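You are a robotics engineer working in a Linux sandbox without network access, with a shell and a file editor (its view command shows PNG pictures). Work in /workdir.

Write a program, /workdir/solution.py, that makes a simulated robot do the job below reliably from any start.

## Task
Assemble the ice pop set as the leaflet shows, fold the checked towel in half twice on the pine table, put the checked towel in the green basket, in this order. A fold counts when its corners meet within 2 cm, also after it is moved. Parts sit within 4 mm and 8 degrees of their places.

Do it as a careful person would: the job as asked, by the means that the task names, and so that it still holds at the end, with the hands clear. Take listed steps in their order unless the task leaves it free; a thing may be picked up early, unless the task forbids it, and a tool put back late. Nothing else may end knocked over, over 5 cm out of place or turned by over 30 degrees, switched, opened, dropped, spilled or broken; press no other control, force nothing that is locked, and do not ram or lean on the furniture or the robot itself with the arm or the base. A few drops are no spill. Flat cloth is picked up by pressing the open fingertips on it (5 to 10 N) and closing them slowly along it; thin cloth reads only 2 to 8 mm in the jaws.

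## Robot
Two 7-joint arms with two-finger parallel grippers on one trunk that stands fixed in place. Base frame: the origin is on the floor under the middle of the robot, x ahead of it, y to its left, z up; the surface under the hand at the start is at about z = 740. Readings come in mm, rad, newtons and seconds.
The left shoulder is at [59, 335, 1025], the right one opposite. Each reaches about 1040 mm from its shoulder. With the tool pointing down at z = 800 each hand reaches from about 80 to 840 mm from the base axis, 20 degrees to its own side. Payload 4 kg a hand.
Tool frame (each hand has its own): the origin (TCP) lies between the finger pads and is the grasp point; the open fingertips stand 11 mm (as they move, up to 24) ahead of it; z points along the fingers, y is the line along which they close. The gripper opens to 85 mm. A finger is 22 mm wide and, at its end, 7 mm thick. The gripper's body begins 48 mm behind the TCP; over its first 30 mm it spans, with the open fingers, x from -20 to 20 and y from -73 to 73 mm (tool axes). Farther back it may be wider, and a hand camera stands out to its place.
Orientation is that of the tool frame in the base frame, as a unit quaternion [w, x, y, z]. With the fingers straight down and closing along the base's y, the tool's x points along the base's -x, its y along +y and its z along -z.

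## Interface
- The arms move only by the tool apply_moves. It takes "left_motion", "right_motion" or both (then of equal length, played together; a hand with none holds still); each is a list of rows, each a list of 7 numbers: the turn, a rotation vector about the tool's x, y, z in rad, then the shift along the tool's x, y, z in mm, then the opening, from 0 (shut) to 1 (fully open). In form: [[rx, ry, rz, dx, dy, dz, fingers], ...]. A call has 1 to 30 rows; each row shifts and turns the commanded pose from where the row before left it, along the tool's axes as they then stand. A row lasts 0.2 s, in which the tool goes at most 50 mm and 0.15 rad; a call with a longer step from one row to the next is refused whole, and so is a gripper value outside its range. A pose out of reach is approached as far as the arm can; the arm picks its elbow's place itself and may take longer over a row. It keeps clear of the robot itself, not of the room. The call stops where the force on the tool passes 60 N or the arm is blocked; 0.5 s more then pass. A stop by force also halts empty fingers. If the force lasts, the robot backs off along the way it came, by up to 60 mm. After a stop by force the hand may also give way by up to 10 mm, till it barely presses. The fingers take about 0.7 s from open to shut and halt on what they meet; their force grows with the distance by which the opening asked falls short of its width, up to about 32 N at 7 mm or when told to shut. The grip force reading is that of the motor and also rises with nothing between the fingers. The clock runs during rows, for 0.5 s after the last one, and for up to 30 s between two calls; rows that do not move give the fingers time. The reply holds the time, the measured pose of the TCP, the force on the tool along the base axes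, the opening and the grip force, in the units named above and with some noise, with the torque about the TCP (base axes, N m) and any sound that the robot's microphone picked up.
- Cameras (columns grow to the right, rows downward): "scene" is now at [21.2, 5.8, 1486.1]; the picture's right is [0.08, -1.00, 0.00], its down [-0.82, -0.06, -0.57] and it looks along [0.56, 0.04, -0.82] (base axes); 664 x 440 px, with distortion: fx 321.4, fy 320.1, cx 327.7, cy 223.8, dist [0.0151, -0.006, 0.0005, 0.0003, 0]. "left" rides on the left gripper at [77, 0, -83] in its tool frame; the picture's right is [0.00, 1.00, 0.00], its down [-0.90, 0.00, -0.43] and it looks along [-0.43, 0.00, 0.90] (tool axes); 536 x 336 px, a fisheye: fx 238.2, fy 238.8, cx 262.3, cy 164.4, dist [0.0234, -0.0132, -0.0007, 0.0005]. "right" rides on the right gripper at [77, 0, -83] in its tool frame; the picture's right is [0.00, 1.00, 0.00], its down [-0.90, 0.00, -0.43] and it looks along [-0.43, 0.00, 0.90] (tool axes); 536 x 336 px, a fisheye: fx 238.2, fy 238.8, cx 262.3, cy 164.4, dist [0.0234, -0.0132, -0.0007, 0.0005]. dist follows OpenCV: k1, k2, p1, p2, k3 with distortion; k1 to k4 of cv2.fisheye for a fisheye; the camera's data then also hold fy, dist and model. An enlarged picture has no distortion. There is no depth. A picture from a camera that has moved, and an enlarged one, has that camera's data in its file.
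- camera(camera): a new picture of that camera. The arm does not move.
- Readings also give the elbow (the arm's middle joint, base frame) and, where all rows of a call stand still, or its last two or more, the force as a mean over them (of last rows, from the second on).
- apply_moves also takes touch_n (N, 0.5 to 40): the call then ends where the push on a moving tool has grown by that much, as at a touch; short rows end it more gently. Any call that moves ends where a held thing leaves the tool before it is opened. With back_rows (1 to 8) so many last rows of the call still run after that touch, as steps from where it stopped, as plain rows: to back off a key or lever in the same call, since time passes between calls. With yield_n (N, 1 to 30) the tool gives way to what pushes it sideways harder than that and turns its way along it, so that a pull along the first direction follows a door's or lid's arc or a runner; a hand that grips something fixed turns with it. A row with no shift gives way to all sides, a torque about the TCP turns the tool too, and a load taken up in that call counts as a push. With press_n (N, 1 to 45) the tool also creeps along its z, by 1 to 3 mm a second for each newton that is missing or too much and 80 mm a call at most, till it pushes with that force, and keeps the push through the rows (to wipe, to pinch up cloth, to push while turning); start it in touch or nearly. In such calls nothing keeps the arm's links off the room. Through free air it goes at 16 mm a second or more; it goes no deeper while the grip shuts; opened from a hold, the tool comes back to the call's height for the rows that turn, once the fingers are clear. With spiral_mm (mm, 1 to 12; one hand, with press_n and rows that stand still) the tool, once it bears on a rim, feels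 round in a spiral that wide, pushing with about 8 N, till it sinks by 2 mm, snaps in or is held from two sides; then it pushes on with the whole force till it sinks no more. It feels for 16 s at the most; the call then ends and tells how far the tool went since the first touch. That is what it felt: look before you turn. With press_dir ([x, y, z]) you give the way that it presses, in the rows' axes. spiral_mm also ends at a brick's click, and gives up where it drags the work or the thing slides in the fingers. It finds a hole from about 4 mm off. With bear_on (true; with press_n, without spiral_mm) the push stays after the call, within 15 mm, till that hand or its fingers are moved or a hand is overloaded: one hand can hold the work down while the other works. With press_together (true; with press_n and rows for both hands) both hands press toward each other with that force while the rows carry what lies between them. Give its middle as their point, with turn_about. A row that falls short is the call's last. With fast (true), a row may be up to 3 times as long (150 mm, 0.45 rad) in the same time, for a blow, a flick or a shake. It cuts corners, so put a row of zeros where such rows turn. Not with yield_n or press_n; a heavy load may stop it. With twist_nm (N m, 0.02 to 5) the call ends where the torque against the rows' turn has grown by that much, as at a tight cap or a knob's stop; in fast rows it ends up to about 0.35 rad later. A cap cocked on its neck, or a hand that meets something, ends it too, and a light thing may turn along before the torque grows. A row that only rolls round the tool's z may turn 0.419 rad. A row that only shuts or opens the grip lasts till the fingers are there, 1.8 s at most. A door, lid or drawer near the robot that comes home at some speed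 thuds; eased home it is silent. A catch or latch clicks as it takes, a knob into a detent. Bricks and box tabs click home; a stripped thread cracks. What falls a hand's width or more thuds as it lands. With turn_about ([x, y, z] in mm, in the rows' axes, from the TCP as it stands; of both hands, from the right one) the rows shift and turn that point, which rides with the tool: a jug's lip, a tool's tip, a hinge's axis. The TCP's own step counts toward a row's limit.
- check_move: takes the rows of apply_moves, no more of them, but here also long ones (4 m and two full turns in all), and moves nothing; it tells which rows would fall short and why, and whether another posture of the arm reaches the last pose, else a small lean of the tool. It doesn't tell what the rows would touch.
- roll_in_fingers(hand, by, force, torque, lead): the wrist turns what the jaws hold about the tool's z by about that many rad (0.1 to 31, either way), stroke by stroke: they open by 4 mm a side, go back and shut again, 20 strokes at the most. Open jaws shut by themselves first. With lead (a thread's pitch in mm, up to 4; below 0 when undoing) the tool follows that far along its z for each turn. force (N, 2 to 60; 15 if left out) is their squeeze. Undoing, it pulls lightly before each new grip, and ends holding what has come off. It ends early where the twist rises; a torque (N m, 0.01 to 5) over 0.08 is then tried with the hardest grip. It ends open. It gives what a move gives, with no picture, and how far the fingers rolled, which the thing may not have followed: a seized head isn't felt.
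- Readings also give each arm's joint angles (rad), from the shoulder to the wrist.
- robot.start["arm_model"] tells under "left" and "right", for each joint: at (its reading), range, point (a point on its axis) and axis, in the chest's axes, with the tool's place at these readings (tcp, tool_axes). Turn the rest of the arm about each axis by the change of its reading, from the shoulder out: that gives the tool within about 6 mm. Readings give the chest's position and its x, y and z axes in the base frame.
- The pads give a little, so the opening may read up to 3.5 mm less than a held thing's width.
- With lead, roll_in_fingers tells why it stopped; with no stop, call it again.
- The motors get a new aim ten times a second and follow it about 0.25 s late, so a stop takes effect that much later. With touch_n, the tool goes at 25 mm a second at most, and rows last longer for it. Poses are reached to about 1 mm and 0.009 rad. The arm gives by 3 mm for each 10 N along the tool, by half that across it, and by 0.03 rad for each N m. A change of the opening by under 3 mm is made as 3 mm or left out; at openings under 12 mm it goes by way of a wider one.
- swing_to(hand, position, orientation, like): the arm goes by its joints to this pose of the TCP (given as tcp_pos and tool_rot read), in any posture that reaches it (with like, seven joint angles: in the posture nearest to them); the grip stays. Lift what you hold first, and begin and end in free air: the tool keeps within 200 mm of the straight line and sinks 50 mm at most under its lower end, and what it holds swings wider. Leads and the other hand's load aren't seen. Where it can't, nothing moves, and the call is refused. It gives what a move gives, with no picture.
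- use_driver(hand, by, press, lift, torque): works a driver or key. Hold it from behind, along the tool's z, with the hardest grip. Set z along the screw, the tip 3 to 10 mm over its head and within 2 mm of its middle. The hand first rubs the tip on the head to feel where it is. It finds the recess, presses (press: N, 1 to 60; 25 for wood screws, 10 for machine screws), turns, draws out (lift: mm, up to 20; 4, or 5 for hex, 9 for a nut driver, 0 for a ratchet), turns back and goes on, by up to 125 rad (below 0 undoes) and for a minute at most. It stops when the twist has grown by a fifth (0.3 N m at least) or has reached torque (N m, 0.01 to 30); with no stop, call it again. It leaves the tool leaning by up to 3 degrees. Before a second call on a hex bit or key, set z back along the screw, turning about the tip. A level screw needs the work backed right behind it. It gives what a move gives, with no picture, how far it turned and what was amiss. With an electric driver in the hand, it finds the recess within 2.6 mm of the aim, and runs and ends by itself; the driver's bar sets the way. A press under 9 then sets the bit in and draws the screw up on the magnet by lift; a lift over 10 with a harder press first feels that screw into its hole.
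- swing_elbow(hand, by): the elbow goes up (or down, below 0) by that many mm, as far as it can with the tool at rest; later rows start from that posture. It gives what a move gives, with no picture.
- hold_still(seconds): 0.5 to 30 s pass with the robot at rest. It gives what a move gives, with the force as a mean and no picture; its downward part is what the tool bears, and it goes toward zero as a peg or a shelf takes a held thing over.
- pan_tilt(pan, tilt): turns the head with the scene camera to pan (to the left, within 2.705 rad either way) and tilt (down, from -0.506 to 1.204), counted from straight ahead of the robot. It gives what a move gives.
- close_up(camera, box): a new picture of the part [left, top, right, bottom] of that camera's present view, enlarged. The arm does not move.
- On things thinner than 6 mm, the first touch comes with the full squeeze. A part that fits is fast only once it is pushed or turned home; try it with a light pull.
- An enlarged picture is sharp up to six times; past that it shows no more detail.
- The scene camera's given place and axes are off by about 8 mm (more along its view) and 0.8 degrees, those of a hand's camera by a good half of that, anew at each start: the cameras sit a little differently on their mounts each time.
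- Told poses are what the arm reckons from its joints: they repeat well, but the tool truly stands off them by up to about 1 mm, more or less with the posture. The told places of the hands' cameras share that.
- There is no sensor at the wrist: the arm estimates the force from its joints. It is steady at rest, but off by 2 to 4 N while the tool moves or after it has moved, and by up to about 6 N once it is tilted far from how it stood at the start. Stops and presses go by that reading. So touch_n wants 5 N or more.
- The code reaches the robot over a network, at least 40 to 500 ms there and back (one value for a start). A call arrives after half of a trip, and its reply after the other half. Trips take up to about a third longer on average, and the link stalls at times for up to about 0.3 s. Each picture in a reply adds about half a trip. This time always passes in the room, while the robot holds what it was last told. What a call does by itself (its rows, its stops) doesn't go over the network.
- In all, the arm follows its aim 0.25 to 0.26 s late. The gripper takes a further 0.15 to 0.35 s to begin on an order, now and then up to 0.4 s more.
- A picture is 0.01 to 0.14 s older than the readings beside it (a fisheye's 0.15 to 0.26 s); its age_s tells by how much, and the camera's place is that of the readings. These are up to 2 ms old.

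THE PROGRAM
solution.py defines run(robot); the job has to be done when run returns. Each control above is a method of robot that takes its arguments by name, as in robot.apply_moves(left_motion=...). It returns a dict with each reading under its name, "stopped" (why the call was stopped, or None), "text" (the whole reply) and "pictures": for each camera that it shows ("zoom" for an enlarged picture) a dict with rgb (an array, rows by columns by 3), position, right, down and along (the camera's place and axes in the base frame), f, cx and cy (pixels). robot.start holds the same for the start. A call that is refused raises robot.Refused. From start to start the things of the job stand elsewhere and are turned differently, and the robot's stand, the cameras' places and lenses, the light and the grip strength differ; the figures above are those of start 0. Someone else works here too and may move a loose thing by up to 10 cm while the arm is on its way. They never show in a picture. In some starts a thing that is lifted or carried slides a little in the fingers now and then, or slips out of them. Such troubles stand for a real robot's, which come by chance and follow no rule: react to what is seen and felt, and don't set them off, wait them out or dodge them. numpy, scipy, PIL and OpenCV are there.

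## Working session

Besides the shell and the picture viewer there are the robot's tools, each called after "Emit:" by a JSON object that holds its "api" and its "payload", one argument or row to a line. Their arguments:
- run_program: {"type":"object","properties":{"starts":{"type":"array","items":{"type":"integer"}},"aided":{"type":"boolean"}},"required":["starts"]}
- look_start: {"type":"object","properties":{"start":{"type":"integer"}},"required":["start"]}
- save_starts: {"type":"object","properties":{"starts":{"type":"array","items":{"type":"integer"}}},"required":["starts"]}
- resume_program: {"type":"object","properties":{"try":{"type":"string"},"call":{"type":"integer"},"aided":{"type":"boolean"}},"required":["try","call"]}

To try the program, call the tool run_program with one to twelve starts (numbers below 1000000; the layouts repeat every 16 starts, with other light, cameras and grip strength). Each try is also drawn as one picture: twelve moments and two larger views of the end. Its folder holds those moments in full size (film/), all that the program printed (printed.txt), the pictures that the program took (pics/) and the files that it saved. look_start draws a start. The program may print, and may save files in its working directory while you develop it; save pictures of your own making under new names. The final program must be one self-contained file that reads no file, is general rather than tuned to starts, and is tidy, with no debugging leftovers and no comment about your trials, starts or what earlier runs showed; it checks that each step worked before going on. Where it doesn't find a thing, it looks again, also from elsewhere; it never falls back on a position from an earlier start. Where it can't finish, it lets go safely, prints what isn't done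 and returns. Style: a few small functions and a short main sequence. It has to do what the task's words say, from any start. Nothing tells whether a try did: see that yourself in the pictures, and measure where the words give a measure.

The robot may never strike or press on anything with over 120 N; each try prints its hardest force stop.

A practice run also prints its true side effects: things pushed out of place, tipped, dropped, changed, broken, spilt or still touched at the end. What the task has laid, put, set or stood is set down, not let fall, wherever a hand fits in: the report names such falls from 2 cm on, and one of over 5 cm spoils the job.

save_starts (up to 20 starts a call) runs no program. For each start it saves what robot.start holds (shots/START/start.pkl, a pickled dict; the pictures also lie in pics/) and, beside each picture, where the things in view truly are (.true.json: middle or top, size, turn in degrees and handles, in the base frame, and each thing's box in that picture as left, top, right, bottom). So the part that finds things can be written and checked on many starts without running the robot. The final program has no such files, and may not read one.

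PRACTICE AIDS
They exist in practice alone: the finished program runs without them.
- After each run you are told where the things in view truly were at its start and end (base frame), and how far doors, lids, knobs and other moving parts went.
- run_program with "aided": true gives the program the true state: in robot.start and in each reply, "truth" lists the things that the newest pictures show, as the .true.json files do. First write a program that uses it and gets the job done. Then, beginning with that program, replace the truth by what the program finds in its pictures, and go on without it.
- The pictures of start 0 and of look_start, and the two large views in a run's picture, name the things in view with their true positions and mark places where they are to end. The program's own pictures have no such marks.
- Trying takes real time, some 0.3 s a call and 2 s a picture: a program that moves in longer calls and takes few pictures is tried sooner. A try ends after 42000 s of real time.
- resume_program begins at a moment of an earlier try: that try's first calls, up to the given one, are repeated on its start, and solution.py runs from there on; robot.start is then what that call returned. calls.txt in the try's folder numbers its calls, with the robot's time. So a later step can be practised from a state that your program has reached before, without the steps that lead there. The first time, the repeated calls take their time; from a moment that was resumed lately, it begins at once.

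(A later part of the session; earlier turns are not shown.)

Emit:
{"api": "run_program", "payload": {
  "starts": [112,113,114,115,116,117,118,119,120,121,122,123],
  "aided": false
}}

```text
start 112: the program ran to its end; ended at 980 s after 360 calls; force stops 0; side effects: none; picture: runs/019_start112/film.png
truly, at the start (base frame, mm): ice pop rack middle [349.0, 328.0, 765.0], turned -87.0 degrees; ice pop mold middle [440.0, 379.0, 790.0], turned 166.0 degrees; red pop stick middle [599.0, 382.0, 784.0], turned -156.0 degrees; ice pop mold middle [541.0, 519.0, 781.0], turned 151.0 degrees; orange pop stick middle [619.0, 504.0, 784.0], turned -91.0 degrees; ice pop mold middle [565.0, 309.0, 790.0], turned -104.0 degrees; green pop stick middle [642.0, 214.0, 784.0], turned 94.0 degrees; ice pop mold middle [572.0, 192.0, 756.0], turned 174.0 degrees; purple pop stick middle [404.0, 508.0, 784.0], turned -136.0 degrees; small yellow funnel middle [485.0, 279.0, 776.0], turned -14.0 degrees; checked towel middle [419.0, -76.0, 741.0], its own corners [[246.0, 158.0, 741.0], [285.0, -331.0, 744.0], [591.0, -312.0, 741.0], [560.0, 180.0, 741.0]], 98% lying open; pine table top [660.0, 555.0, 740.0], turned 90.0 degrees; towel basket top [848.0, 31.0, 744.0], turned -93.0 degrees; blue tub middle [555.0, 596.0, 762.0], turned -90.0 degrees; drying board middle [500.0, 370.0, 771.0], turned -90.0 degrees; white clothespin middle [430.0, 595.0, 748.0], turned -87.0 degrees
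truly, at the end (base frame, mm): ice pop rack middle [349.0, 328.0, 765.0], turned -87.0 degrees; ice pop mold middle [356.0, 287.0, 788.0], turned 130.0 degrees; red pop stick middle [599.0, 382.0, 784.0], turned -156.0 degrees; ice pop mold middle [393.0, 316.0, 760.0], turned 174.0 degrees; orange pop stick middle [619.0, 504.0, 784.0], turned -91.0 degrees; ice pop mold middle [355.0, 333.0, 788.0], turned -109.0 degrees; green pop stick middle [642.0, 214.0, 784.0], turned 94.0 degrees; ice pop mold middle [352.0, 379.0, 788.0], turned 110.0 degrees; purple pop stick middle [404.0, 508.0, 784.0], turned -136.0 degrees; small yellow funnel middle [524.0, 264.0, 776.0], turned -15.0 degrees; checked towel middle [419.0, -76.0, 741.0], its own corners [[246.0, 158.0, 741.0], [285.0, -331.0, 744.0], [591.0, -312.0, 741.0], [560.0, 180.0, 741.0]], 98% lying open; pine table top [660.0, 555.0, 740.0], turned 90.0 degrees; towel basket top [848.0, 31.0, 744.0], turned -93.0 degrees; drying board middle [500.0, 370.0, 771.0], turned -90.0 degrees
Looking again: the left hand was stopped (stopped in row 26 (left hand): the held thing left the tool; the commanded pose is now the measured one)
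Looking again: no part for the next step was found or could be gripped
Looking again: no part for the next step was found or could be gripped
Looking again: no part for the next step was found or could be gripped
Looking again: no part for the next step was found or could be gripped
Looking again: no part for the next step was found or could be gripped
Looking again: no part for the next step was found or could be gripped
Looking again: no part for the next step was found or could be gripped
Looking again: no part for the next step was found or could be gripped
Looking again: no part for the next step was found or could be gripped
Looking again: no part for the next step was found or could be gripped
Looking again: no part for the next step was found or could be gripped
Looking again: no part for the next step was found or could be gripped
Looking again: no part for the next step was found or could be gripped
Looking again: no part for the next step was found or could be gripped
Not done (a part could not be found or seated): assemble the ice pop set; fold the towel twice; put the towel in the basket

start 113: the program ran to its end; ended at 570 s after 406 calls; force stops 0; side effects: none; picture: runs/019_start113/film.png
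truly, at the start (base frame, mm): ice pop rack middle [307.0, 303.0, 765.0], turned -87.0 degrees; ice pop mold middle [440.0, 407.0, 780.0], turned -75.0 degrees; red pop stick middle [627.0, 205.0, 784.0], turned 101.0 degrees; ice pop mold middle [498.0, 361.0, 790.0], turned 28.0 degrees; orange pop stick middle [438.0, 292.0, 769.0], turned -46.0 degrees; ice pop mold middle [558.0, 265.0, 790.0], turned -58.0 degrees; green pop stick middle [640.0, 114.0, 784.0], turned 66.0 degrees; ice pop mold middle [379.0, 116.0, 780.0], turned 138.0 degrees; purple pop stick middle [600.0, 392.0, 784.0], turned 140.0 degrees; small yellow funnel middle [550.0, 136.0, 772.0], turned 109.0 degrees; checked towel middle [417.0, -188.0, 741.0], its own corners [[248.0, 49.0, 741.0], [278.0, -441.0, 744.0], [585.0, -427.0, 741.0], [563.0, 65.0, 741.0]], 98% lying open; pine table top [660.0, 455.0, 740.0], turned 90.0 degrees; towel basket top [812.0, -161.0, 744.0], turned -98.0 degrees; blue tub middle [555.0, 495.0, 762.0], turned -90.0 degrees; drying board middle [500.0, 270.0, 771.0], turned -90.0 degrees; white clothespin middle [430.0, 495.0, 748.0], turned -87.0 degrees
truly, at the end (base frame, mm): ice pop rack middle [307.0, 302.0, 765.0], turned -87.0 degrees; ice pop mold middle [308.0, 400.0, 788.0], turned -64.0 degrees; red pop stick middle [308.0, 400.0, 818.0], turned 73.0 degrees; ice pop mold middle [312.0, 307.0, 788.0], turned 27.0 degrees; orange pop stick middle [311.0, 352.0, 818.0], turned 15.0 degrees; ice pop mold middle [311.0, 352.0, 788.0], turned -86.0 degrees; green pop stick middle [312.0, 307.0, 818.0], turned -44.0 degrees; ice pop mold middle [315.0, 261.0, 788.0], turned 82.0 degrees; purple pop stick middle [315.0, 261.0, 818.0], turned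 90.0 degrees; small yellow funnel middle [318.0, 211.0, 774.0], turned -9.0 degrees; checked towel middle [815.0, -157.0, 748.0], its own corners [[727.0, -266.0, 745.0], [723.0, -258.0, 752.0], [728.0, -269.0, 746.0], [725.0, -261.0, 746.0]], 26% lying open; pine table top [660.0, 455.0, 740.0], turned 90.0 degrees; towel basket top [812.0, -161.0, 744.0], turned -98.0 degrees; green clothespin middle [370.0, 495.0, 748.0], turned -95.0 degrees; white clothespin middle [430.0, 495.0, 748.0], turned -87.0 degrees; red clothespin middle [310.0, 495.0, 748.0], turned -84.0 degrees
The set is assembled and the folded towel lies in the basket.

start 114: the program ran to its end; ended at 1132 s after 718 calls; force stops 0; side effects: none; picture: runs/019_start114/film.png
truly, at the start (base frame, mm): ice pop rack middle [406.0, 126.0, 765.0], turned -92.0 degrees; ice pop mold middle [750.0, 244.0, 780.0], turned 81.0 degrees; red pop stick middle [552.0, 25.0, 784.0], turned -161.0 degrees; ice pop mold middle [781.0, 120.0, 780.0], turned -37.0 degrees; orange pop stick middle [730.0, 179.0, 784.0], turned 86.0 degrees; ice pop mold middle [572.0, 168.0, 790.0], turned -124.0 degrees; green pop stick middle [605.0, 90.0, 769.0], turned -130.0 degrees; ice pop mold middle [719.0, -17.0, 780.0], turned -30.0 degrees; purple pop stick middle [592.0, 237.0, 769.0], turned 83.0 degrees; small yellow funnel middle [501.0, 329.0, 766.0], turned -177.0 degrees; checked towel middle [524.0, -266.0, 741.0], its own corners [[373.0, -18.0, 741.0], [367.0, -508.0, 744.0], [674.0, -517.0, 741.0], [688.0, -24.0, 741.0]], 99% lying open; pine table top [760.0, 355.0, 740.0], turned 90.0 degrees; towel basket top [948.0, -230.0, 744.0], turned -115.0 degrees; red clothespin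 middle [410.0, 395.0, 748.0], turned -84.0 degrees; green clothespin middle [470.0, 395.0, 748.0], turned -95.0 degrees; white clothespin middle [530.0, 395.0, 748.0], turned -87.0 degrees
truly, at the end (base frame, mm): ice pop rack middle [408.0, 127.0, 765.0], turned -93.0 degrees; ice pop mold middle [414.0, 130.0, 788.0], turned 113.0 degrees; red pop stick middle [420.0, 224.0, 818.0], turned -165.0 degrees; ice pop mold middle [420.0, 223.0, 788.0], turned 27.0 degrees; orange pop stick middle [417.0, 177.0, 818.0], turned 139.0 degrees; ice pop mold middle [412.0, 84.0, 788.0], turned -129.0 degrees; green pop stick middle [414.0, 131.0, 818.0], turned 119.0 degrees; ice pop mold middle [417.0, 177.0, 788.0], turned 29.0 degrees; purple pop stick middle [412.0, 84.0, 818.0], turned 146.0 degrees; small yellow funnel middle [410.0, 34.0, 774.0], turned 62.0 degrees; checked towel middle [953.0, -235.0, 747.0], its own corners [[831.0, -309.0, 745.0], [832.0, -297.0, 752.0], [835.0, -309.0, 748.0], [830.0, -305.0, 746.0]], 27% lying open; pine table top [760.0, 355.0, 740.0], turned 90.0 degrees; towel basket top [948.0, -230.0, 744.0], turned -115.0 degrees; red clothespin middle [410.0, 395.0, 748.0], turned -84.0 degrees; green clothespin middle [470.0, 395.0, 748.0], turned -95.0 degrees; white clothespin middle [530.0, 395.0, 748.0], turned -87.0 degrees
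Looking again: the rack is no longer there
Looking again: the rack is no longer there
Looking again: the part in the fingers was not seen
Looking again: no part for the next step was found or could be gripped
Looking again: the rack is no longer there
Looking again: the rack is no longer there
Looking again: the rack is no longer there
The set is assembled and the folded towel lies in the basket.

start 115: the program ran to its end; ended at 661 s after 510 calls; force stops 0; side effects: none; picture: runs/019_start115/film.png
truly, at the start (base frame, mm): ice pop rack middle [264.0, 204.0, 765.0], turned -91.0 degrees; ice pop mold middle [610.0, 233.0, 780.0], turned -69.0 degrees; red pop stick middle [386.0, 233.0, 769.0], turned -73.0 degrees; ice pop mold middle [460.0, 287.0, 790.0], turned 135.0 degrees; orange pop stick middle [584.0, 325.0, 784.0], turned 105.0 degrees; ice pop mold middle [378.0, 27.0, 780.0], turned 172.0 degrees; green pop stick middle [498.0, 216.0, 769.0], turned -83.0 degrees; ice pop mold middle [356.0, 365.0, 780.0], turned 13.0 degrees; purple pop stick middle [578.0, 137.0, 784.0], turned 82.0 degrees; small yellow funnel middle [371.0, 303.0, 776.0], turned -7.0 degrees; checked towel middle [376.0, -237.0, 741.0], its own corners [[225.0, 11.0, 741.0], [219.0, -479.0, 744.0], [526.0, -488.0, 741.0], [540.0, 5.0, 741.0]], 98% lying open; pine table top [610.0, 405.0, 740.0], turned 90.0 degrees; towel basket top [719.0, -198.0, 744.0], turned -92.0 degrees; drying board middle [450.0, 220.0, 771.0], turned -90.0 degrees; blue tub middle [505.0, 445.0, 762.0], turned -90.0 degrees; ice pop leaflet middle [784.0, 251.0, 873.0], turned -88.0 degrees
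truly, at the end (base frame, mm): ice pop rack middle [265.0, 208.0, 765.0], turned -91.0 degrees; ice pop mold middle [272.0, 259.0, 788.0], turned -2.0 degrees; red pop stick middle [272.0, 305.0, 818.0], turned 10.0 degrees; ice pop mold middle [270.0, 167.0, 788.0], turned 51.0 degrees; orange pop stick middle [272.0, 259.0, 818.0], turned 50.0 degrees; ice pop mold middle [270.0, 213.0, 788.0], turned 59.0 degrees; green pop stick middle [271.0, 213.0, 818.0], turned -55.0 degrees; ice pop mold middle [273.0, 305.0, 788.0], turned -3.0 degrees; purple pop stick middle [270.0, 168.0, 818.0], turned 11.0 degrees; small yellow funnel middle [268.0, 116.0, 774.0], turned -102.0 degrees; checked towel middle [376.0, -237.0, 741.0], its own corners [[225.0, 11.0, 741.0], [219.0, -479.0, 744.0], [526.0, -488.0, 741.0], [540.0, 5.0, 741.0]], 98% lying open; pine table top [610.0, 405.0, 740.0], turned 90.0 degrees; towel basket top [719.0, -198.0, 744.0], turned -92.0 degrees; drying board middle [450.0, 220.0, 771.0], turned -90.0 degrees; blue tub middle [505.0, 445.0, 762.0], turned -90.0 degrees; white clothespin middle [380.0, 445.0, 748.0], turned -87.0 degrees
Looking again: the rack was not seen
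Looking again: the rack was not seen
Looking again: the rack was not seen
Looking again: the rack was not seen
Looking again: the rack was not seen
Looking again: the rack was not seen
Looking again: the rack was not seen
Looking again: the rack was not seen
Looking again: no part for the next step was found or could be gripped
Looking again: the rack was not seen
Looking again: the rack was not seen
Looking again: the rack was not seen
Looking again: the rack was not seen
Looking again: the rack was not seen
Not done (a part could not be found or seated): assemble the ice pop set; fold the towel twice; put the towel in the basket

start 116: the program ran to its end; ended at 546 s after 450 calls; force stops 0; side effects: none; picture: runs/019_start116/film.png
truly, at the start (base frame, mm): ice pop rack middle [359.0, 257.0, 765.0], turned -74.0 degrees; ice pop mold middle [476.0, 132.0, 790.0], turned 108.0 degrees; red pop stick middle [622.0, 189.0, 798.0], turned -90.0 degrees; ice pop mold middle [545.0, 140.0, 790.0], turned -105.0 degrees; orange pop stick middle [622.0, 313.0, 798.0], turned -90.0 degrees; ice pop mold middle [459.0, 251.0, 790.0], turned 4.0 degrees; green pop stick middle [684.0, 250.0, 784.0], turned -167.0 degrees; ice pop mold middle [651.0, 34.0, 780.0], turned -34.0 degrees; purple pop stick middle [694.0, 158.0, 784.0], turned 6.0 degrees; small yellow funnel middle [489.0, 313.0, 776.0], turned -21.0 degrees; checked towel middle [489.0, -232.0, 741.0], its own corners [[343.0, 19.0, 741.0], [327.0, -471.0, 744.0], [634.0, -486.0, 741.0], [657.0, 7.0, 741.0]], 97% lying open; pine table top [710.0, 405.0, 740.0], turned 90.0 degrees; towel basket top [849.0, -189.0, 744.0], turned -69.0 degrees; drying board middle [550.0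, 220.0, 771.0], turned -90.0 degrees; white clothespin middle [480.0, 445.0, 748.0], turned -87.0 degrees; green clothespin middle [420.0, 445.0, 748.0], turned -95.0 degrees
truly, at the end (base frame, mm): ice pop rack middle [361.0, 260.0, 765.0], turned -74.0 degrees; ice pop mold middle [379.0, 222.0, 788.0], turned 109.0 degrees; red pop stick middle [340.0, 356.0, 818.0], turned -127.0 degrees; ice pop mold middle [353.0, 311.0, 788.0], turned -34.0 degrees; orange pop stick middle [353.0, 311.0, 818.0], turned -135.0 degrees; ice pop mold middle [339.0, 355.0, 788.0], turned 121.0 degrees; green pop stick middle [364.0, 266.0, 818.0], turned -154.0 degrees; ice pop mold middle [365.0, 266.0, 788.0], turned 12.0 degrees; purple pop stick middle [378.0, 222.0, 818.0], turned 6.0 degrees; small yellow funnel middle [392.0, 173.0, 774.0], turned -149.0 degrees; checked towel middle [851.0, -187.0, 747.0], its own corners [[826.0, -325.0, 745.0], [820.0, -321.0, 752.0], [828.0, -327.0, 747.0], [825.0, -322.0, 747.0]], 26% lying open; pine table top [710.0, 405.0, 740.0], turned 90.0 degrees; towel basket top [849.0, -189.0, 744.0], turned -69.0 degrees; red clothespin middle [360.0, 445.0, 748.0], turned -84.0 degrees; green clothespin middle [420.0, 445.0, 748.0], turned -95.0 degrees; white clothespin middle [480.0, 445.0, 748.0], turned -87.0 degrees
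Looking again: the left hand was stopped (stopped in row 5 (left hand): the held thing left the tool; the commanded pose is now the measured one)
The set is assembled and the folded towel lies in the basket.

start 117: the program ran to its end; ended at 546 s after 421 calls; force stops 0; side effects: none; picture: runs/019_start117/film.png
truly, at the start (base frame, mm): ice pop rack middle [314.0, 304.0, 765.0], turned -96.0 degrees; ice pop mold middle [686.0, 149.0, 780.0], turned 141.0 degrees; red pop stick middle [547.0, 361.0, 769.0], turned -20.0 degrees; ice pop mold middle [677.0, 417.0, 780.0], turned 156.0 degrees; orange pop stick middle [432.0, 294.0, 769.0], turned -25.0 degrees; ice pop mold middle [446.0, 413.0, 780.0], turned -53.0 degrees; green pop stick middle [400.0, 118.0, 784.0], turned -79.0 degrees; ice pop mold middle [670.0, 266.0, 780.0], turned -139.0 degrees; purple pop stick middle [477.0, 220.0, 769.0], turned 120.0 degrees; small yellow funnel middle [473.0, 129.0, 771.0], turned 45.0 degrees; checked towel middle [426.0, -206.0, 741.0], its own corners [[262.0, 34.0, 741.0], [281.0, -456.0, 744.0], [588.0, -449.0, 741.0], [577.0, 44.0, 741.0]], 98% lying open; pine table top [660.0, 455.0, 740.0], turned 90.0 degrees; towel basket top [766.0, -121.0, 744.0], turned -94.0 degrees; drying board middle [500.0, 270.0, 771.0], turned -90.0 degrees; white clothespin middle [430.0, 495.0, 748.0], turned -87.0 degrees; blue tub middle [555.0, 495.0, 762.0], turned -90.0 degrees
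truly, at the end (base frame, mm): ice pop rack middle [312.0, 307.0, 765.0], turned -96.0 degrees; ice pop mold middle [327.0, 402.0, 788.0], turned -9.0 degrees; red pop stick middle [327.0, 402.0, 818.0], turned -79.0 degrees; ice pop mold middle [319.0, 310.0, 788.0], turned 96.0 degrees; orange pop stick middle [322.0, 356.0, 818.0], turned 20.0 degrees; ice pop mold middle [313.0, 265.0, 788.0], turned -111.0 degrees; green pop stick middle [318.0, 310.0, 818.0], turned -137.0 degrees; ice pop mold middle [323.0, 356.0, 788.0], turned 147.0 degrees; purple pop stick middle [314.0, 265.0, 818.0], turned 160.0 degrees; small yellow funnel middle [309.0, 215.0, 774.0], turned -68.0 degrees; checked towel middle [771.0, -123.0, 747.0], its own corners [[689.0, -238.0, 745.0], [687.0, -231.0, 753.0], [693.0, -238.0, 747.0], [687.0, -235.0, 746.0]], 26% lying open; pine table top [660.0, 455.0, 740.0], turned 90.0 degrees; towel basket top [766.0, -121.0, 744.0], turned -94.0 degrees; green clothespin middle [370.0, 495.0, 748.0], turned -95.0 degrees; white clothespin middle [430.0, 495.0, 748.0], turned -87.0 degrees; red clothespin middle [310.0, 495.0, 748.0], turned -84.0 degrees
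The set is assembled and the folded towel lies in the basket.

start 118: the program ran to its end; ended at 682 s after 444 calls; force stops 0; side effects: none; picture: runs/019_start118/film.png
truly, at the start (base frame, mm): ice pop rack middle [306.0, 282.0, 765.0], turned -89.0 degrees; ice pop mold middle [660.0, 432.0, 780.0], turned 47.0 degrees; red pop stick middle [400.0, 205.0, 784.0], turned 105.0 degrees; ice pop mold middle [637.0, 369.0, 780.0], turned 91.0 degrees; orange pop stick middle [541.0, 379.0, 769.0], turned -38.0 degrees; ice pop mold middle [423.0, 451.0, 790.0], turned 41.0 degrees; green pop stick middle [640.0, 244.0, 784.0], turned 37.0 degrees; ice pop mold middle [505.0, 160.0, 780.0], turned -37.0 degrees; purple pop stick middle [534.0, 296.0, 769.0], turned 155.0 degrees; small yellow funnel middle [441.0, 347.0, 776.0], turned 0.0 degrees; checked towel middle [437.0, -145.0, 741.0], its own corners [[284.0, 103.0, 741.0], [281.0, -388.0, 744.0], [589.0, -395.0, 741.0], [599.0, 98.0, 741.0]], 98% lying open; pine table top [660.0, 505.0, 740.0], turned 90.0 degrees; towel basket top [767.0, -122.0, 744.0], turned -98.0 degrees; drying board middle [498.0, 332.0, 771.0], turned -90.0 degrees; green basket middle [767.0, -122.0, 765.0], turned -98.0 degrees; white clothespin middle [430.0, 545.0, 748.0], turned -87.0 degrees
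truly, at the end (base frame, mm): ice pop rack middle [306.0, 283.0, 765.0], turned -89.0 degrees; ice pop mold middle [312.0, 287.0, 788.0], turned 114.0 degrees; red pop stick middle [311.0, 379.0, 818.0], turned 67.0 degrees; ice pop mold middle [312.0, 332.0, 788.0], turned 61.0 degrees; orange pop stick middle [311.0, 332.0, 818.0], turned -115.0 degrees; ice pop mold middle [312.0, 240.0, 788.0], turned -19.0 degrees; green pop stick middle [312.0, 287.0, 818.0], turned -16.0 degrees; ice pop mold middle [311.0, 379.0, 788.0], turned -30.0 degrees; purple pop stick middle [312.0, 241.0, 818.0], turned -85.0 degrees; small yellow funnel middle [313.0, 190.0, 774.0], turned -97.0 degrees; checked towel middle [767.0, -119.0, 748.0], its own corners [[683.0, -231.0, 745.0], [676.0, -220.0, 753.0], [679.0, -231.0, 746.0], [679.0, -225.0, 746.0]], 26% lying open; pine table top [660.0, 505.0, 740.0], turned 90.0 degrees; towel basket top [767.0, -122.0, 744.0], turned -98.0 degrees; green clothespin middle [370.0, 545.0, 748.0], turned -95.0 degrees; white clothespin middle [430.0, 545.0, 748.0], turned -87.0 degrees; red clothespin middle [310.0, 545.0, 748.0], turned -84.0 degrees
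The set is assembled and the folded towel lies in the basket.

start 119: the program ran to its end; ended at 642 s after 420 calls; force stops 0; side effects: none; picture: runs/019_start119/film.png
truly, at the start (base frame, mm): ice pop rack middle [326.0, 301.0, 765.0], turned -89.0 degrees; ice pop mold middle [448.0, 324.0, 790.0], turned 123.0 degrees; red pop stick middle [516.0, 288.0, 769.0], turned 1.0 degrees; ice pop mold middle [714.0, 410.0, 780.0], turned 112.0 degrees; orange pop stick middle [376.0, 406.0, 763.0], turned -118.0 degrees; ice pop mold middle [594.0, 150.0, 780.0], turned 157.0 degrees; green pop stick middle [543.0, 382.0, 769.0], turned -25.0 degrees; ice pop mold middle [423.0, 149.0, 780.0], turned -29.0 degrees; purple pop stick middle [636.0, 234.0, 784.0], turned -21.0 degrees; small yellow funnel middle [439.0, 231.0, 776.0], turned 69.0 degrees; checked towel middle [434.0, -133.0, 741.0], its own corners [[278.0, 112.0, 741.0], [282.0, -378.0, 744.0], [589.0, -381.0, 741.0], [593.0, 112.0, 741.0]], 98% lying open; pine table top [660.0, 505.0, 740.0], turned 90.0 degrees; towel basket top [817.0, -65.0, 744.0], turned -107.0 degrees; blue tub middle [555.0, 545.0, 762.0], turned -90.0 degrees; white clothespin middle [430.0, 545.0, 748.0], turned -87.0 degrees; green clothespin middle [370.0, 545.0, 748.0], turned -95.0 degrees
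truly, at the end (base frame, mm): ice pop rack middle [326.0, 302.0, 765.0], turned -89.0 degrees; ice pop mold middle [332.0, 307.0, 788.0], turned 177.0 degrees; red pop stick middle [329.0, 399.0, 818.0], turned -22.0 degrees; ice pop mold middle [330.0, 399.0, 788.0], turned 46.0 degrees; orange pop stick middle [330.0, 353.0, 818.0], turned -179.0 degrees; ice pop mold middle [331.0, 353.0, 788.0], turned 158.0 degrees; green pop stick middle [331.0, 307.0, 818.0], turned 176.0 degrees; ice pop mold middle [333.0, 261.0, 788.0], turned -80.0 degrees; purple pop stick middle [332.0, 261.0, 818.0], turned -73.0 degrees; small yellow funnel middle [333.0, 210.0, 774.0], turned -36.0 degrees; checked towel middle [821.0, -57.0, 748.0], its own corners [[713.0, -151.0, 745.0], [714.0, -141.0, 752.0], [715.0, -150.0, 747.0], [714.0, -148.0, 747.0]], 26% lying open; pine table top [660.0, 505.0, 740.0], turned 90.0 degrees; towel basket top [817.0, -65.0, 744.0], turned -107.0 degrees; green clothespin middle [370.0, 545.0, 748.0], turned -95.0 degrees; white clothespin middle [430.0, 545.0, 748.0], turned -87.0 degrees; red clothespin middle [310.0, 545.0, 748.0], turned -84.0 degrees
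The set is assembled and the folded towel lies in the basket.

start 120: the program ran to its end; ended at 682 s after 396 calls; force stops 0; side effects: none; picture: runs/019_start120/film.png
truly, at the start (base frame, mm): ice pop rack middle [378.0, 357.0, 765.0], turned -85.0 degrees; ice pop mold middle [556.0, 310.0, 790.0], turned -139.0 degrees; red pop stick middle [602.0, 394.0, 769.0], turned -108.0 degrees; ice pop mold middle [476.0, 444.0, 790.0], turned -90.0 degrees; orange pop stick middle [628.0, 479.0, 769.0], turned -132.0 degrees; ice pop mold middle [616.0, 106.0, 757.0], turned -171.0 degrees; green pop stick middle [690.0, 337.0, 784.0], turned 155.0 degrees; ice pop mold middle [602.0, 210.0, 756.0], turned 180.0 degrees; purple pop stick middle [515.0, 216.0, 784.0], turned -177.0 degrees; small yellow funnel middle [481.0, 367.0, 776.0], turned 29.0 degrees; checked towel middle [478.0, -110.0, 741.0], its own corners [[332.0, 141.0, 741.0], [316.0, -349.0, 744.0], [623.0, -364.0, 741.0], [646.0, 129.0, 741.0]], 97% lying open; pine table top [710.0, 555.0, 740.0], turned 90.0 degrees; towel basket top [809.0, -71.0, 744.0], turned -84.0 degrees; drying board middle [550.0, 370.0, 771.0], turned -90.0 degrees; white clothespin middle [480.0, 595.0, 748.0], turned -87.0 degrees; green clothespin middle [420.0, 595.0, 748.0], turned -95.0 degrees
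truly, at the end (base frame, mm): ice pop rack middle [378.0, 357.0, 765.0], turned -85.0 degrees; ice pop mold middle [387.0, 317.0, 788.0], turned -143.0 degrees; red pop stick middle [376.0, 454.0, 818.0], turned 27.0 degrees; ice pop mold middle [383.0, 362.0, 788.0], turned -87.0 degrees; orange pop stick middle [379.0, 409.0, 818.0], turned 12.0 degrees; ice pop mold middle [376.0, 454.0, 788.0], turned -121.0 degrees; green pop stick middle [383.0, 363.0, 818.0], turned 145.0 degrees; ice pop mold middle [379.0, 408.0, 788.0], turned -168.0 degrees; purple pop stick middle [387.0, 317.0, 818.0], turned -173.0 degrees; small yellow funnel middle [391.0, 266.0, 774.0], turned 17.0 degrees; checked towel middle [813.0, -68.0, 747.0], its own corners [[752.0, -194.0, 745.0], [748.0, -190.0, 752.0], [755.0, -198.0, 747.0], [751.0, -191.0, 747.0]], 26% lying open; pine table top [710.0, 555.0, 740.0], turned 90.0 degrees; towel basket top [809.0, -72.0, 744.0], turned -84.0 degrees; red clothespin middle [360.0, 595.0, 748.0], turned -84.0 degrees; green clothespin middle [420.0, 595.0, 748.0], turned -95.0 degrees; white clothespin middle [480.0, 595.0, 748.0], turned -87.0 degrees
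The set is assembled and the folded towel lies in the basket.

start 121: the program ran to its end; ended at 743 s after 517 calls; force stops 0; side effects: none; picture: runs/019_start121/film.png
truly, at the start (base frame, mm): ice pop rack middle [297.0, 289.0, 765.0], turned -93.0 degrees; ice pop mold middle [418.0, 170.0, 790.0], turned 134.0 degrees; red pop stick middle [632.0, 144.0, 784.0], turned -145.0 degrees; ice pop mold middle [392.0, 111.0, 780.0], turned -79.0 degrees; orange pop stick middle [709.0, 358.0, 763.0], turned 111.0 degrees; ice pop mold middle [420.0, 368.0, 790.0], turned 171.0 degrees; green pop stick middle [509.0, 204.0, 769.0], turned 36.0 degrees; ice pop mold middle [648.0, 231.0, 780.0], turned 115.0 degrees; purple pop stick middle [599.0, 354.0, 763.0], turned 109.0 degrees; small yellow funnel middle [412.0, 256.0, 776.0], turned 52.0 degrees; checked towel middle [429.0, -188.0, 741.0], its own corners [[254.0, 44.0, 741.0], [296.0, -444.0, 744.0], [603.0, -423.0, 741.0], [568.0, 69.0, 741.0]], 98% lying open; pine table top [660.0, 455.0, 740.0], turned 90.0 degrees; towel basket top [768.0, -128.0, 744.0], turned -71.0 degrees; drying board middle [493.0, 279.0, 771.0], turned -89.0 degrees; blue tub middle [555.0, 495.0, 762.0], turned -90.0 degrees; white clothespin middle [430.0, 495.0, 748.0], turned -87.0 degrees
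truly, at the end (base frame, mm): ice pop rack middle [297.0, 289.0, 765.0], turned -93.0 degrees; ice pop mold middle [306.0, 339.0, 788.0], turned 138.0 degrees; red pop stick middle [308.0, 385.0, 818.0], turned -179.0 degrees; ice pop mold middle [308.0, 385.0, 788.0], turned -75.0 degrees; orange pop stick middle [305.0, 340.0, 818.0], turned -22.0 degrees; ice pop mold middle [302.0, 293.0, 788.0], turned 167.0 degrees; green pop stick middle [303.0, 294.0, 818.0], turned -93.0 degrees; ice pop mold middle [300.0, 246.0, 788.0], turned 18.0 degrees; purple pop stick middle [299.0, 247.0, 818.0], turned -154.0 degrees; small yellow funnel middle [297.0, 197.0, 774.0], turned -59.0 degrees; checked towel middle [769.0, -123.0, 748.0], its own corners [[741.0, -262.0, 745.0], [735.0, -256.0, 752.0], [749.0, -262.0, 748.0], [736.0, -258.0, 746.0]], 26% lying open; pine table top [660.0, 455.0, 740.0], turned 90.0 degrees; towel basket top [768.0, -128.0, 744.0], turned -71.0 degrees; green clothespin middle [370.0, 495.0, 748.0], turned -95.0 degrees; white clothespin middle [430.0, 495.0, 748.0], turned -87.0 degrees; red clothespin middle [310.0, 495.0, 748.0], turned -84.0 degrees
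Looking again: the part in the fingers was not seen
The set is assembled and the folded towel lies in the basket.

start 122: the program ran to its end; ended at 628 s after 467 calls; force stops 0; side effects: none; picture: runs/019_start122/film.png
truly, at the start (base frame, mm): ice pop rack middle [363.0, 212.0, 765.0], turned -85.0 degrees; ice pop mold middle [482.0, 318.0, 790.0], turned -55.0 degrees; red pop stick middle [651.0, 99.0, 784.0], turned -171.0 degrees; ice pop mold middle [613.0, 37.0, 780.0], turned -177.0 degrees; orange pop stick middle [668.0, 353.0, 784.0], turned 172.0 degrees; ice pop mold middle [531.0, 65.0, 780.0], turned 122.0 degrees; green pop stick middle [461.0, 90.0, 784.0], turned -20.0 degrees; ice pop mold middle [473.0, 259.0, 790.0], turned -159.0 degrees; purple pop stick middle [687.0, 185.0, 784.0], turned 173.0 degrees; small yellow funnel middle [572.0, 160.0, 776.0], turned 64.0 degrees; checked towel middle [475.0, -230.0, 741.0], its own corners [[341.0, 28.0, 741.0], [302.0, -461.0, 745.0], [608.0, -490.0, 741.0], [655.0, 1.0, 741.0]], 98% lying open; pine table top [710.0, 405.0, 740.0], turned 90.0 degrees; towel basket top [804.0, -199.0, 744.0], turned -85.0 degrees; drying board middle [550.0, 220.0, 771.0], turned -90.0 degrees; blue tub middle [605.0, 445.0, 762.0], turned -90.0 degrees; white clothespin middle [480.0, 445.0, 748.0], turned -87.0 degrees
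truly, at the end (base frame, mm): ice pop rack middle [363.0, 214.0, 765.0], turned -85.0 degrees; ice pop mold middle [366.0, 264.0, 788.0], turned -6.0 degrees; red pop stick middle [360.0, 310.0, 818.0], turned -175.0 degrees; ice pop mold middle [368.0, 219.0, 788.0], turned -173.0 degrees; orange pop stick middle [366.0, 265.0, 818.0], turned -158.0 degrees; ice pop mold middle [373.0, 173.0, 788.0], turned 118.0 degrees; green pop stick middle [367.0, 218.0, 818.0], turned -16.0 degrees; ice pop mold middle [360.0, 310.0, 788.0], turned -153.0 degrees; purple pop stick middle [373.0, 172.0, 818.0], turned 162.0 degrees; small yellow funnel middle [377.0, 123.0, 774.0], turned -74.0 degrees; checked towel middle [805.0, -194.0, 747.0], its own corners [[745.0, -323.0, 745.0], [742.0, -316.0, 753.0], [748.0, -323.0, 747.0], [743.0, -319.0, 746.0]], 26% lying open; pine table top [710.0, 405.0, 740.0], turned 90.0 degrees; towel basket top [804.0, -200.0, 744.0], turned -85.0 degrees; red clothespin middle [360.0, 445.0, 748.0], turned -84.0 degrees; green clothespin middle [420.0, 445.0, 748.0], turned -95.0 degrees; white clothespin middle [480.0, 445.0, 748.0], turned -87.0 degrees
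Looking again: the left hand was stopped (stopped in row 4 (left hand): the held thing left the tool; the commanded pose is now the measured one)
Looking again: no part for the next step was found or could be gripped
The set is assembled and the folded towel lies in the basket.

start 123: the program ran to its end; ended at 752 s after 538 calls; force stops 0; side effects: none; picture: runs/019_start123/film.png
truly, at the start (base frame, mm): ice pop rack middle [276.0, 319.0, 765.0], turned -93.0 degrees; ice pop mold middle [463.0, 409.0, 790.0], turned -123.0 degrees; red pop stick middle [587.0, 152.0, 784.0], turned 134.0 degrees; ice pop mold middle [386.0, 354.0, 790.0], turned 24.0 degrees; orange pop stick middle [389.0, 417.0, 769.0], turned 170.0 degrees; ice pop mold middle [602.0, 317.0, 780.0], turned -52.0 degrees; green pop stick middle [547.0, 243.0, 759.0], turned 85.0 degrees; ice pop mold middle [466.0, 174.0, 780.0], turned -125.0 degrees; purple pop stick middle [565.0, 393.0, 784.0], turned -128.0 degrees; small yellow funnel middle [382.0, 258.0, 776.0], turned -90.0 degrees; checked towel middle [381.0, -118.0, 741.0], its own corners [[219.0, 124.0, 741.0], [234.0, -366.0, 745.0], [541.0, -363.0, 741.0], [534.0, 131.0, 741.0]], 98% lying open; pine table top [610.0, 505.0, 740.0], turned 90.0 degrees; towel basket top [709.0, -132.0, 744.0], turned -81.0 degrees; blue tub middle [505.0, 545.0, 762.0], turned -90.0 degrees; drying board middle [450.0, 320.0, 771.0], turned -90.0 degrees; white clothespin middle [380.0, 545.0, 748.0], turned -87.0 degrees
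truly, at the end (base frame, mm): ice pop rack middle [274.0, 321.0, 765.0], turned -94.0 degrees; ice pop mold middle [283.0, 371.0, 788.0], turned -122.0 degrees; red pop stick middle [287.0, 417.0, 818.0], turned 104.0 degrees; ice pop mold middle [276.0, 279.0, 788.0], turned -33.0 degrees; orange pop stick middle [283.0, 371.0, 818.0], turned -9.0 degrees; ice pop mold middle [287.0, 416.0, 788.0], turned -117.0 degrees; green pop stick middle [280.0, 325.0, 818.0], turned -94.0 degrees; ice pop mold middle [280.0, 324.0, 788.0], turned -131.0 degrees; purple pop stick middle [276.0, 279.0, 818.0], turned 175.0 degrees; small yellow funnel middle [273.0, 228.0, 774.0], turned 174.0 degrees; checked towel middle [381.0, -118.0, 741.0], its own corners [[219.0, 124.0, 741.0], [234.0, -366.0, 745.0], [541.0, -363.0, 741.0], [534.0, 131.0, 741.0]], 98% lying open; pine table top [610.0, 505.0, 740.0], turned 90.0 degrees; towel basket top [709.0, -132.0, 744.0], turned -81.0 degrees; drying board middle [450.0, 320.0, 771.0], turned -90.0 degrees; ice pop leaflet middle [768.0, 288.0, 873.0], turned -84.0 degrees; blue tub middle [505.0, 545.0, 762.0], turned -90.0 degrees
Looking again: the mold part does not sit right
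Looking again: the rack was not seen
Looking again: the rack was not seen
Looking again: the rack was not seen
Looking again: the rack was not seen
Looking again: the rack was not seen
Looking again: the rack was not seen
Looking again: the rack was not seen
Looking again: the rack was not seen
Looking again: the rack was not seen
Looking again: the rack was not seen
Looking again: the rack was not seen
Looking again: the rack was not seen
Looking again: the rack was not seen
Not done (a part could not be found or seated): assemble the ice pop set; fold the towel twice; put the towel in the basket
```

```bash
cd /workdir; ls runs/019_start112 runs/019_start115; ls runs/019_start115/pics | wc -l; ls runs/019_start115/pics | tail -20; cat runs/019_start115/pics/$(ls runs/019_start115/pics | grep json | tail -1); tail -30 runs/019_start115/calls.txt | cut -c1-200
```

```text
runs/019_start112:
calls.txt
film
film.png
pics
printed.txt
solution.py

runs/019_start115:
calls.txt
film
film.png
pics
printed.txt
solution.py
420
529_zoom.json
529_zoom.png
532_zoom.json
532_zoom.png
535_zoom.json
535_zoom.png
538_zoom.json
538_zoom.png
541_zoom.json
541_zoom.png
544_zoom.json
544_zoom.png
545_zoom.json
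545_zoom.png
549_zoom.json
549_zoom.png
552_zoom.json
552_zoom.png
555_zoom.json
555_zoom.png
{"position": [495.1, 246.2, 1178.8], "right": [-0.4926, -0.8646, -0.0989], "down": [-0.857, 0.4622, 0.2282], "along": [-0.1517, 0.1971, -0.9686], "f": 308.1, "cx": 268.1, "cy": 315.6, "age_s": 0.221}481 626.1 s close_up
482 626.2 s check_move
483 629.0 s apply_moves
484 629.1 s close_up
485 629.2 s close_up
486 629.3 s check_move
487 633.1 s apply_moves
488 633.2 s close_up
489 633.3 s check_move
490 637.1 s apply_moves
491 637.1 s close_up
492 637.3 s check_move
493 640.0 s apply_moves
494 640.1 s close_up
495 641.0 s check_move
496 646.8 s apply_moves
497 646.9 s close_up
498 647.0 s check_move
499 649.9 s apply_moves
500 650.0 s close_up
501 650.1 s close_up
502 650.2 s check_move
503 654.0 s apply_moves
504 654.1 s close_up
505 654.2 s check_move
506 658.0 s apply_moves
507 658.0 s close_up
508 658.1 s check_move
509 660.9 s apply_moves
510 661.0 s close_up
```

View /workdir/runs/019_start112/film.png

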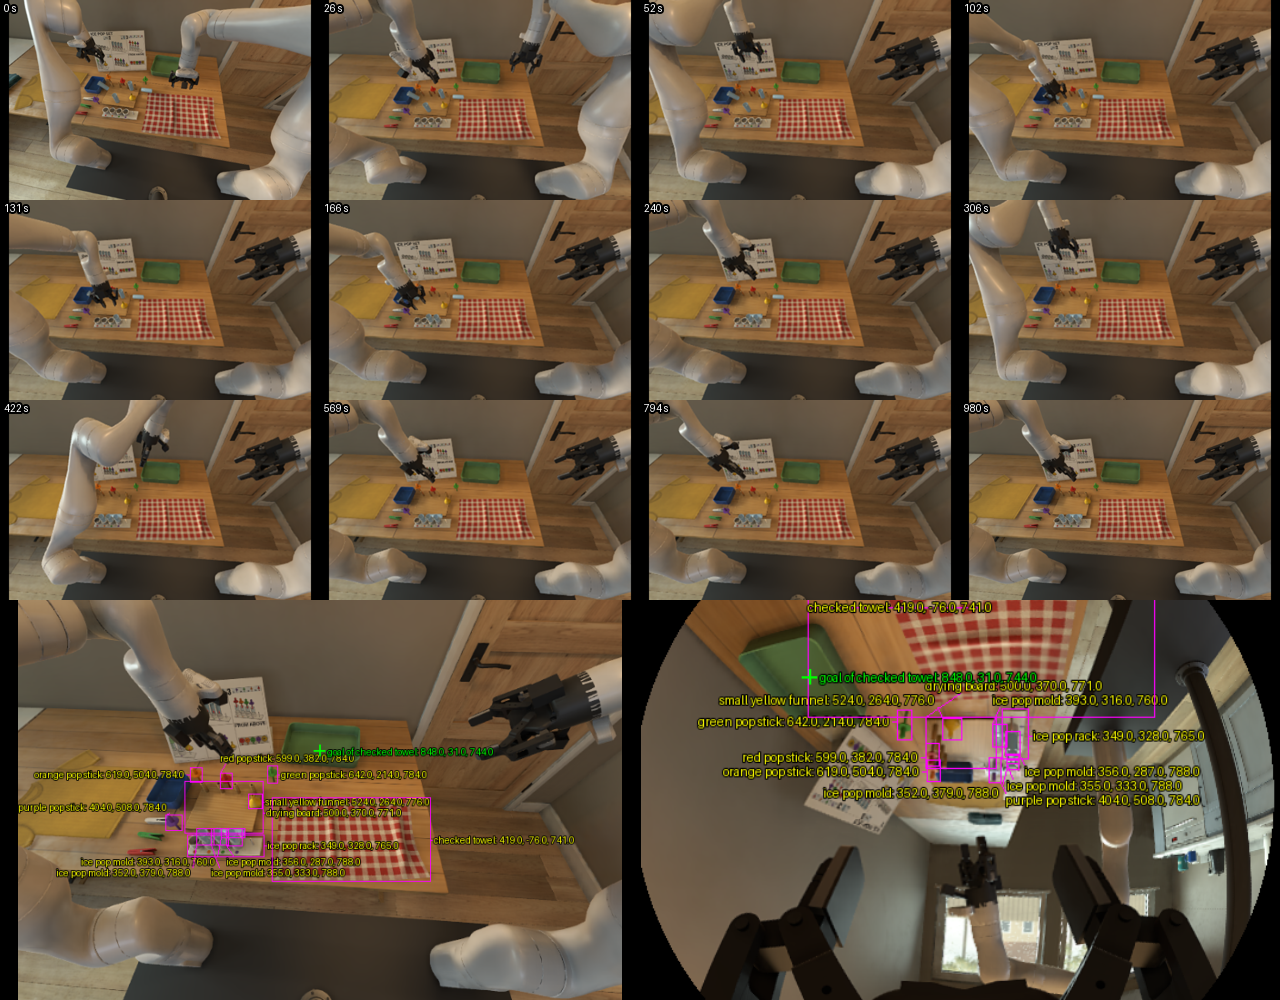

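```bash
cd /workdir && cat dev/data.py; cat dev/tags.py; head -50 runs/019_start115/calls.txt; ls runs/019_start115/pics | grep png | head -30 | tr '\n' ' '; cat dev/t_rack.py
```

```text
"""offline helpers: load logged views"""
import pickle,glob,sys,cv2,numpy as np,os
def source():
    return ''.join(open(f).read() for f in sorted(glob.glob('/workdir/src/[a-y]_*.py')))
import types
S=types.ModuleType('S'); sys.modules['S']=S
open('/tmp/S.py','w').write(source())
exec(compile(source(),'/tmp/S.py','exec'),S.__dict__)
np.set_printoptions(suppress=True,linewidth=200,precision=2)
def load(d):
    L=pickle.load(open(d+'/log.pkl','rb')); V=[]
    for e in L:
        pic=dict(rgb=np.ascontiguousarray(cv2.imdecode(e['png'],1)[...,::-1 if e.get('jpg') else 1]),f=e['f'],cx=e['centre'][0],cy=e['centre'][1],position=e['eye'],right=e['axes'][:,0],down=e['axes'][:,1],along=e['axes'][:,2])
        v=S.View(e['camera'],pic,e['mount'],e['error'],[q for h,(p,R,w) in e['hands'].items() for q in S.arm_pieces(h,(p,R),w,e['elbows'][h])[:9 if os.environ.get('NOARM') else None]],(e['point'],e['radius']))
        v.tag=e['tag']; v.e=e; V.append(v)
    return V
def sheet(out,ims,nc,W=1700,labels=None):
    w=W//nc; h=int(w*max(i.shape[0]/i.shape[1] for i in ims)); T=[]
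    for k,a in enumerate(ims):
        if a.ndim==2: a=np.dstack([np.clip(a*255 if a.dtype!=np.uint8 else a,0,255).astype(np.uint8)]*3)
        s=min(w/a.shape[1],h/a.shape[0]); a=cv2.resize(a,None,fx=s,fy=s,interpolation=cv2.INTER_AREA if s<1 else cv2.INTER_CUBIC)[:h,:w]
        im=np.zeros((h,w,3),np.uint8); im[:a.shape[0],:a.shape[1]]=a[:,:,::-1]
        if labels: cv2.putText(im,str(labels[k]),(3,14),0,0.5,(0,255,255),1)
        T.append(im)
    while len(T)%nc: T.append(T[0]*0)
    cv2.imwrite('/workdir/pics/'+out,np.vstack([np.hstack(T[i:i+nc]) for i in range(0,len(T),nc)]))
import json
def truth(layout):
    T={}
    for c in ['scene','left','right']:
        for t in json.load(open(f'/workdir/shots/{layout%16}/pics/000_{c}.true.json'))['things']:
            T[(t['name'],tuple(t.get('centre',t.get('top',[0]))))]=t
    return list(T.values())
def kind(name):
    for k in ('mold','funnel','rack'):
        if k in name: return k
    if 'stick' in name: return name.split()[0]
def loadc(d):
    V=load(d)
    if os.path.exists(d+'/err.pkl'):
        err=pickle.load(open(d+'/err.pkl','rb'))
        for v in V: v.correct(err[v.camera])
    return V
def start_of(d): return int(d.rstrip('/').split('start')[1])
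class Plot:
    def __init__(s,x0,x1,y0,y1,W=600,H=600,step=.5):
        s.b=(x0,x1,y0,y1); s.im=np.full((H,W,3),255,np.uint8)
        for x in np.arange(np.ceil(x0/step)*step,x1,step): cv2.line(s.im,s.px(x,y0),s.px(x,y1),(215,)*3); cv2.putText(s.im,f'{x:g}',s.px(x,y0),0,.4,(0,0,0))
        for y in np.arange(np.ceil(y0/step)*step,y1,step): cv2.line(s.im,s.px(x0,y),s.px(x1,y),(215,)*3); cv2.putText(s.im,f'{y:g}',s.px(x0,y),0,.4,(0,0,0))
    def px(s,x,y):
        x0,x1,y0,y1=s.b;H,W=s.im.shape[:2]; return int((x-x0)/(x1-x0)*W),int(H-1-(y-y0)/(y1-y0)*H)
    def dot(s,q,c,r=2,fill=-1):
        for x,y in np.reshape(q,(-1,2)): cv2.circle(s.im,s.px(x,y),r,c,fill)

def overlay(v,things,others=(),z=1):
    im=cv2.resize(v.rgb,None,fx=z,fy=z,interpolation=cv2.INTER_CUBIC)
    for t in things:
        P,N,sc=S.outline(v,t,others)
        for q in v.project(P): cv2.circle(im,tuple(np.int32(((q+.5)*z-.5)*16)),12,(0,255,255),-1,cv2.LINE_AA,4)
    return im
"""tags.py OUT NCOL run:tag[:k] ... ; run like 013_start4 ; tag may be comma list"""
import sys; sys.path.insert(0,'/workdir/dev')
from data import *
ims=[];lab=[]
for a in sys.argv[3:]:
    runs,tags=a.split(':')
    n,starts=runs.split('_')
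    for s in starts.split(','):
        L=pickle.load(open(f'/workdir/runs/{n}_start{s}/log.pkl','rb'))
        for t in tags.split(','):
            t,_,k=t.partition('#')
            es=[e for e in L if e['tag']==t]
            for e in (es[int(k):][:1] if k else es):
                ims.append(cv2.imdecode(e['png'],1)[...,::-1]); lab.append(f'{s} {t}')
sheet(sys.argv[1],ims,int(sys.argv[2]),labels=lab)
1 1.2 s pan_tilt
2 1.3 s camera
3 1.4 s check_move
4 8.0 s apply_moves
5 11.8 s apply_moves
6 11.8 s close_up
7 12.0 s check_move
8 18.5 s apply_moves
9 22.3 s apply_moves
10 22.4 s close_up
11 22.5 s check_move
12 25.3 s apply_moves
13 25.4 s close_up
14 25.5 s check_move
15 29.3 s apply_moves
16 29.4 s close_up
17 29.5 s check_move
18 33.3 s apply_moves
19 33.3 s close_up
20 33.5 s check_move
21 39.2 s apply_moves
22 39.3 s close_up
23 39.4 s close_up
24 39.5 s check_move
25 41.3 s apply_moves
26 41.4 s close_up
27 41.5 s check_move
28 44.3 s apply_moves
29 44.4 s close_up
30 44.5 s close_up
31 44.6 s check_move
32 48.4 s apply_moves
33 48.5 s close_up
34 48.6 s check_move
35 52.4 s apply_moves
36 52.5 s close_up
37 52.6 s check_move
38 55.4 s apply_moves
39 55.5 s close_up
40 55.6 s check_move
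41 59.4 s apply_moves
42 59.5 s close_up
43 88.3 s check_move
44 91.1 s apply_moves
45 92.5 s apply_moves
46 92.5 s close_up
47 92.7 s close_up
48 92.8 s close_up
49 94.0 s apply_moves
50 96.2 s apply_moves
000_left.png 000_right.png 000_scene.png 002_scene.png 007_zoom.png 012_zoom.png 016_zoom.png 019_zoom.png 023_zoom.png 027_zoom.png 028_zoom.png 031_zoom.png 035_zoom.png 036_zoom.png 039_zoom.png 043_zoom.png 046_zoom.png 050_zoom.png 055_zoom.png 056_zoom.png 057_zoom.png 068_zoom.png 069_zoom.png 070_zoom.png 071_zoom.png 072_zoom.png 073_zoom.png 079_zoom.png 080_zoom.png 081_zoom.png """rack tracking score at the true place and from displaced guesses"""
import sys; sys.path.insert(0,'/workdir/dev')
from data import *
out=[];far=[];rng=np.random.default_rng(0)
for d in sorted(glob.glob('/workdir/runs/018_*'))[int(sys.argv[1])::2]:
    V=load(d); B=pickle.load(open(d+'/bench.pkl','rb'))
    for k in [k for k,v in enumerate(V) if v.tag=='track_rack' and v.camera=='left']:
        b=[b for b in B if b[0]<=k][-1]; rack=S.Thing(*b[1][0]); T=V[k+2].e['truth']
        bench=S.Bench(rack,S.Thing(*b[1][1]),None,[],[])
        allT=[t for v in V[:k+3] for t in v.e['truth'] or [] if 'centre' in t and t['name'].startswith('ice pop mold') or 'stick' in t['name']]
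        bench.filled=[n for n in range(8) if any(S.norm(bench.seat(n).p-t['centre'])<7 for t in allT)]
        o=bench.things(but=rack); r=S.fit(rack,V[k:k+3],o,S.COARSE[2:])
        tr=[t for v in V[:k+3] for t in v.e['truth'] or [] if 'rack' in t['name']][-1]
        out.append((r.seen,S.norm((r.p-tr['centre'])[:2]),start_of(d),k))
        g=S.Thing('rack',rack.p+rng.uniform(15,100)*S.heading(rng.uniform(0,7)),rack.R); bench.rack=g
        r2=S.fit(g,V[k:k+3],bench.things(but=g),S.COARSE[2:]); far.append((r2.seen,S.norm(r2.p-r.p)))
out=np.array(sorted(out)); print('true: lowest',out[:5].tolist().__repr__()[:0],out[:5].round(2).tolist(),'median',np.median(out[:,:2],0),'err90',np.percentile(out[:,1],[90,100]))
far=np.array(sorted(far)); print('displaced: highest',far[-6:].round(2).tolist())
```

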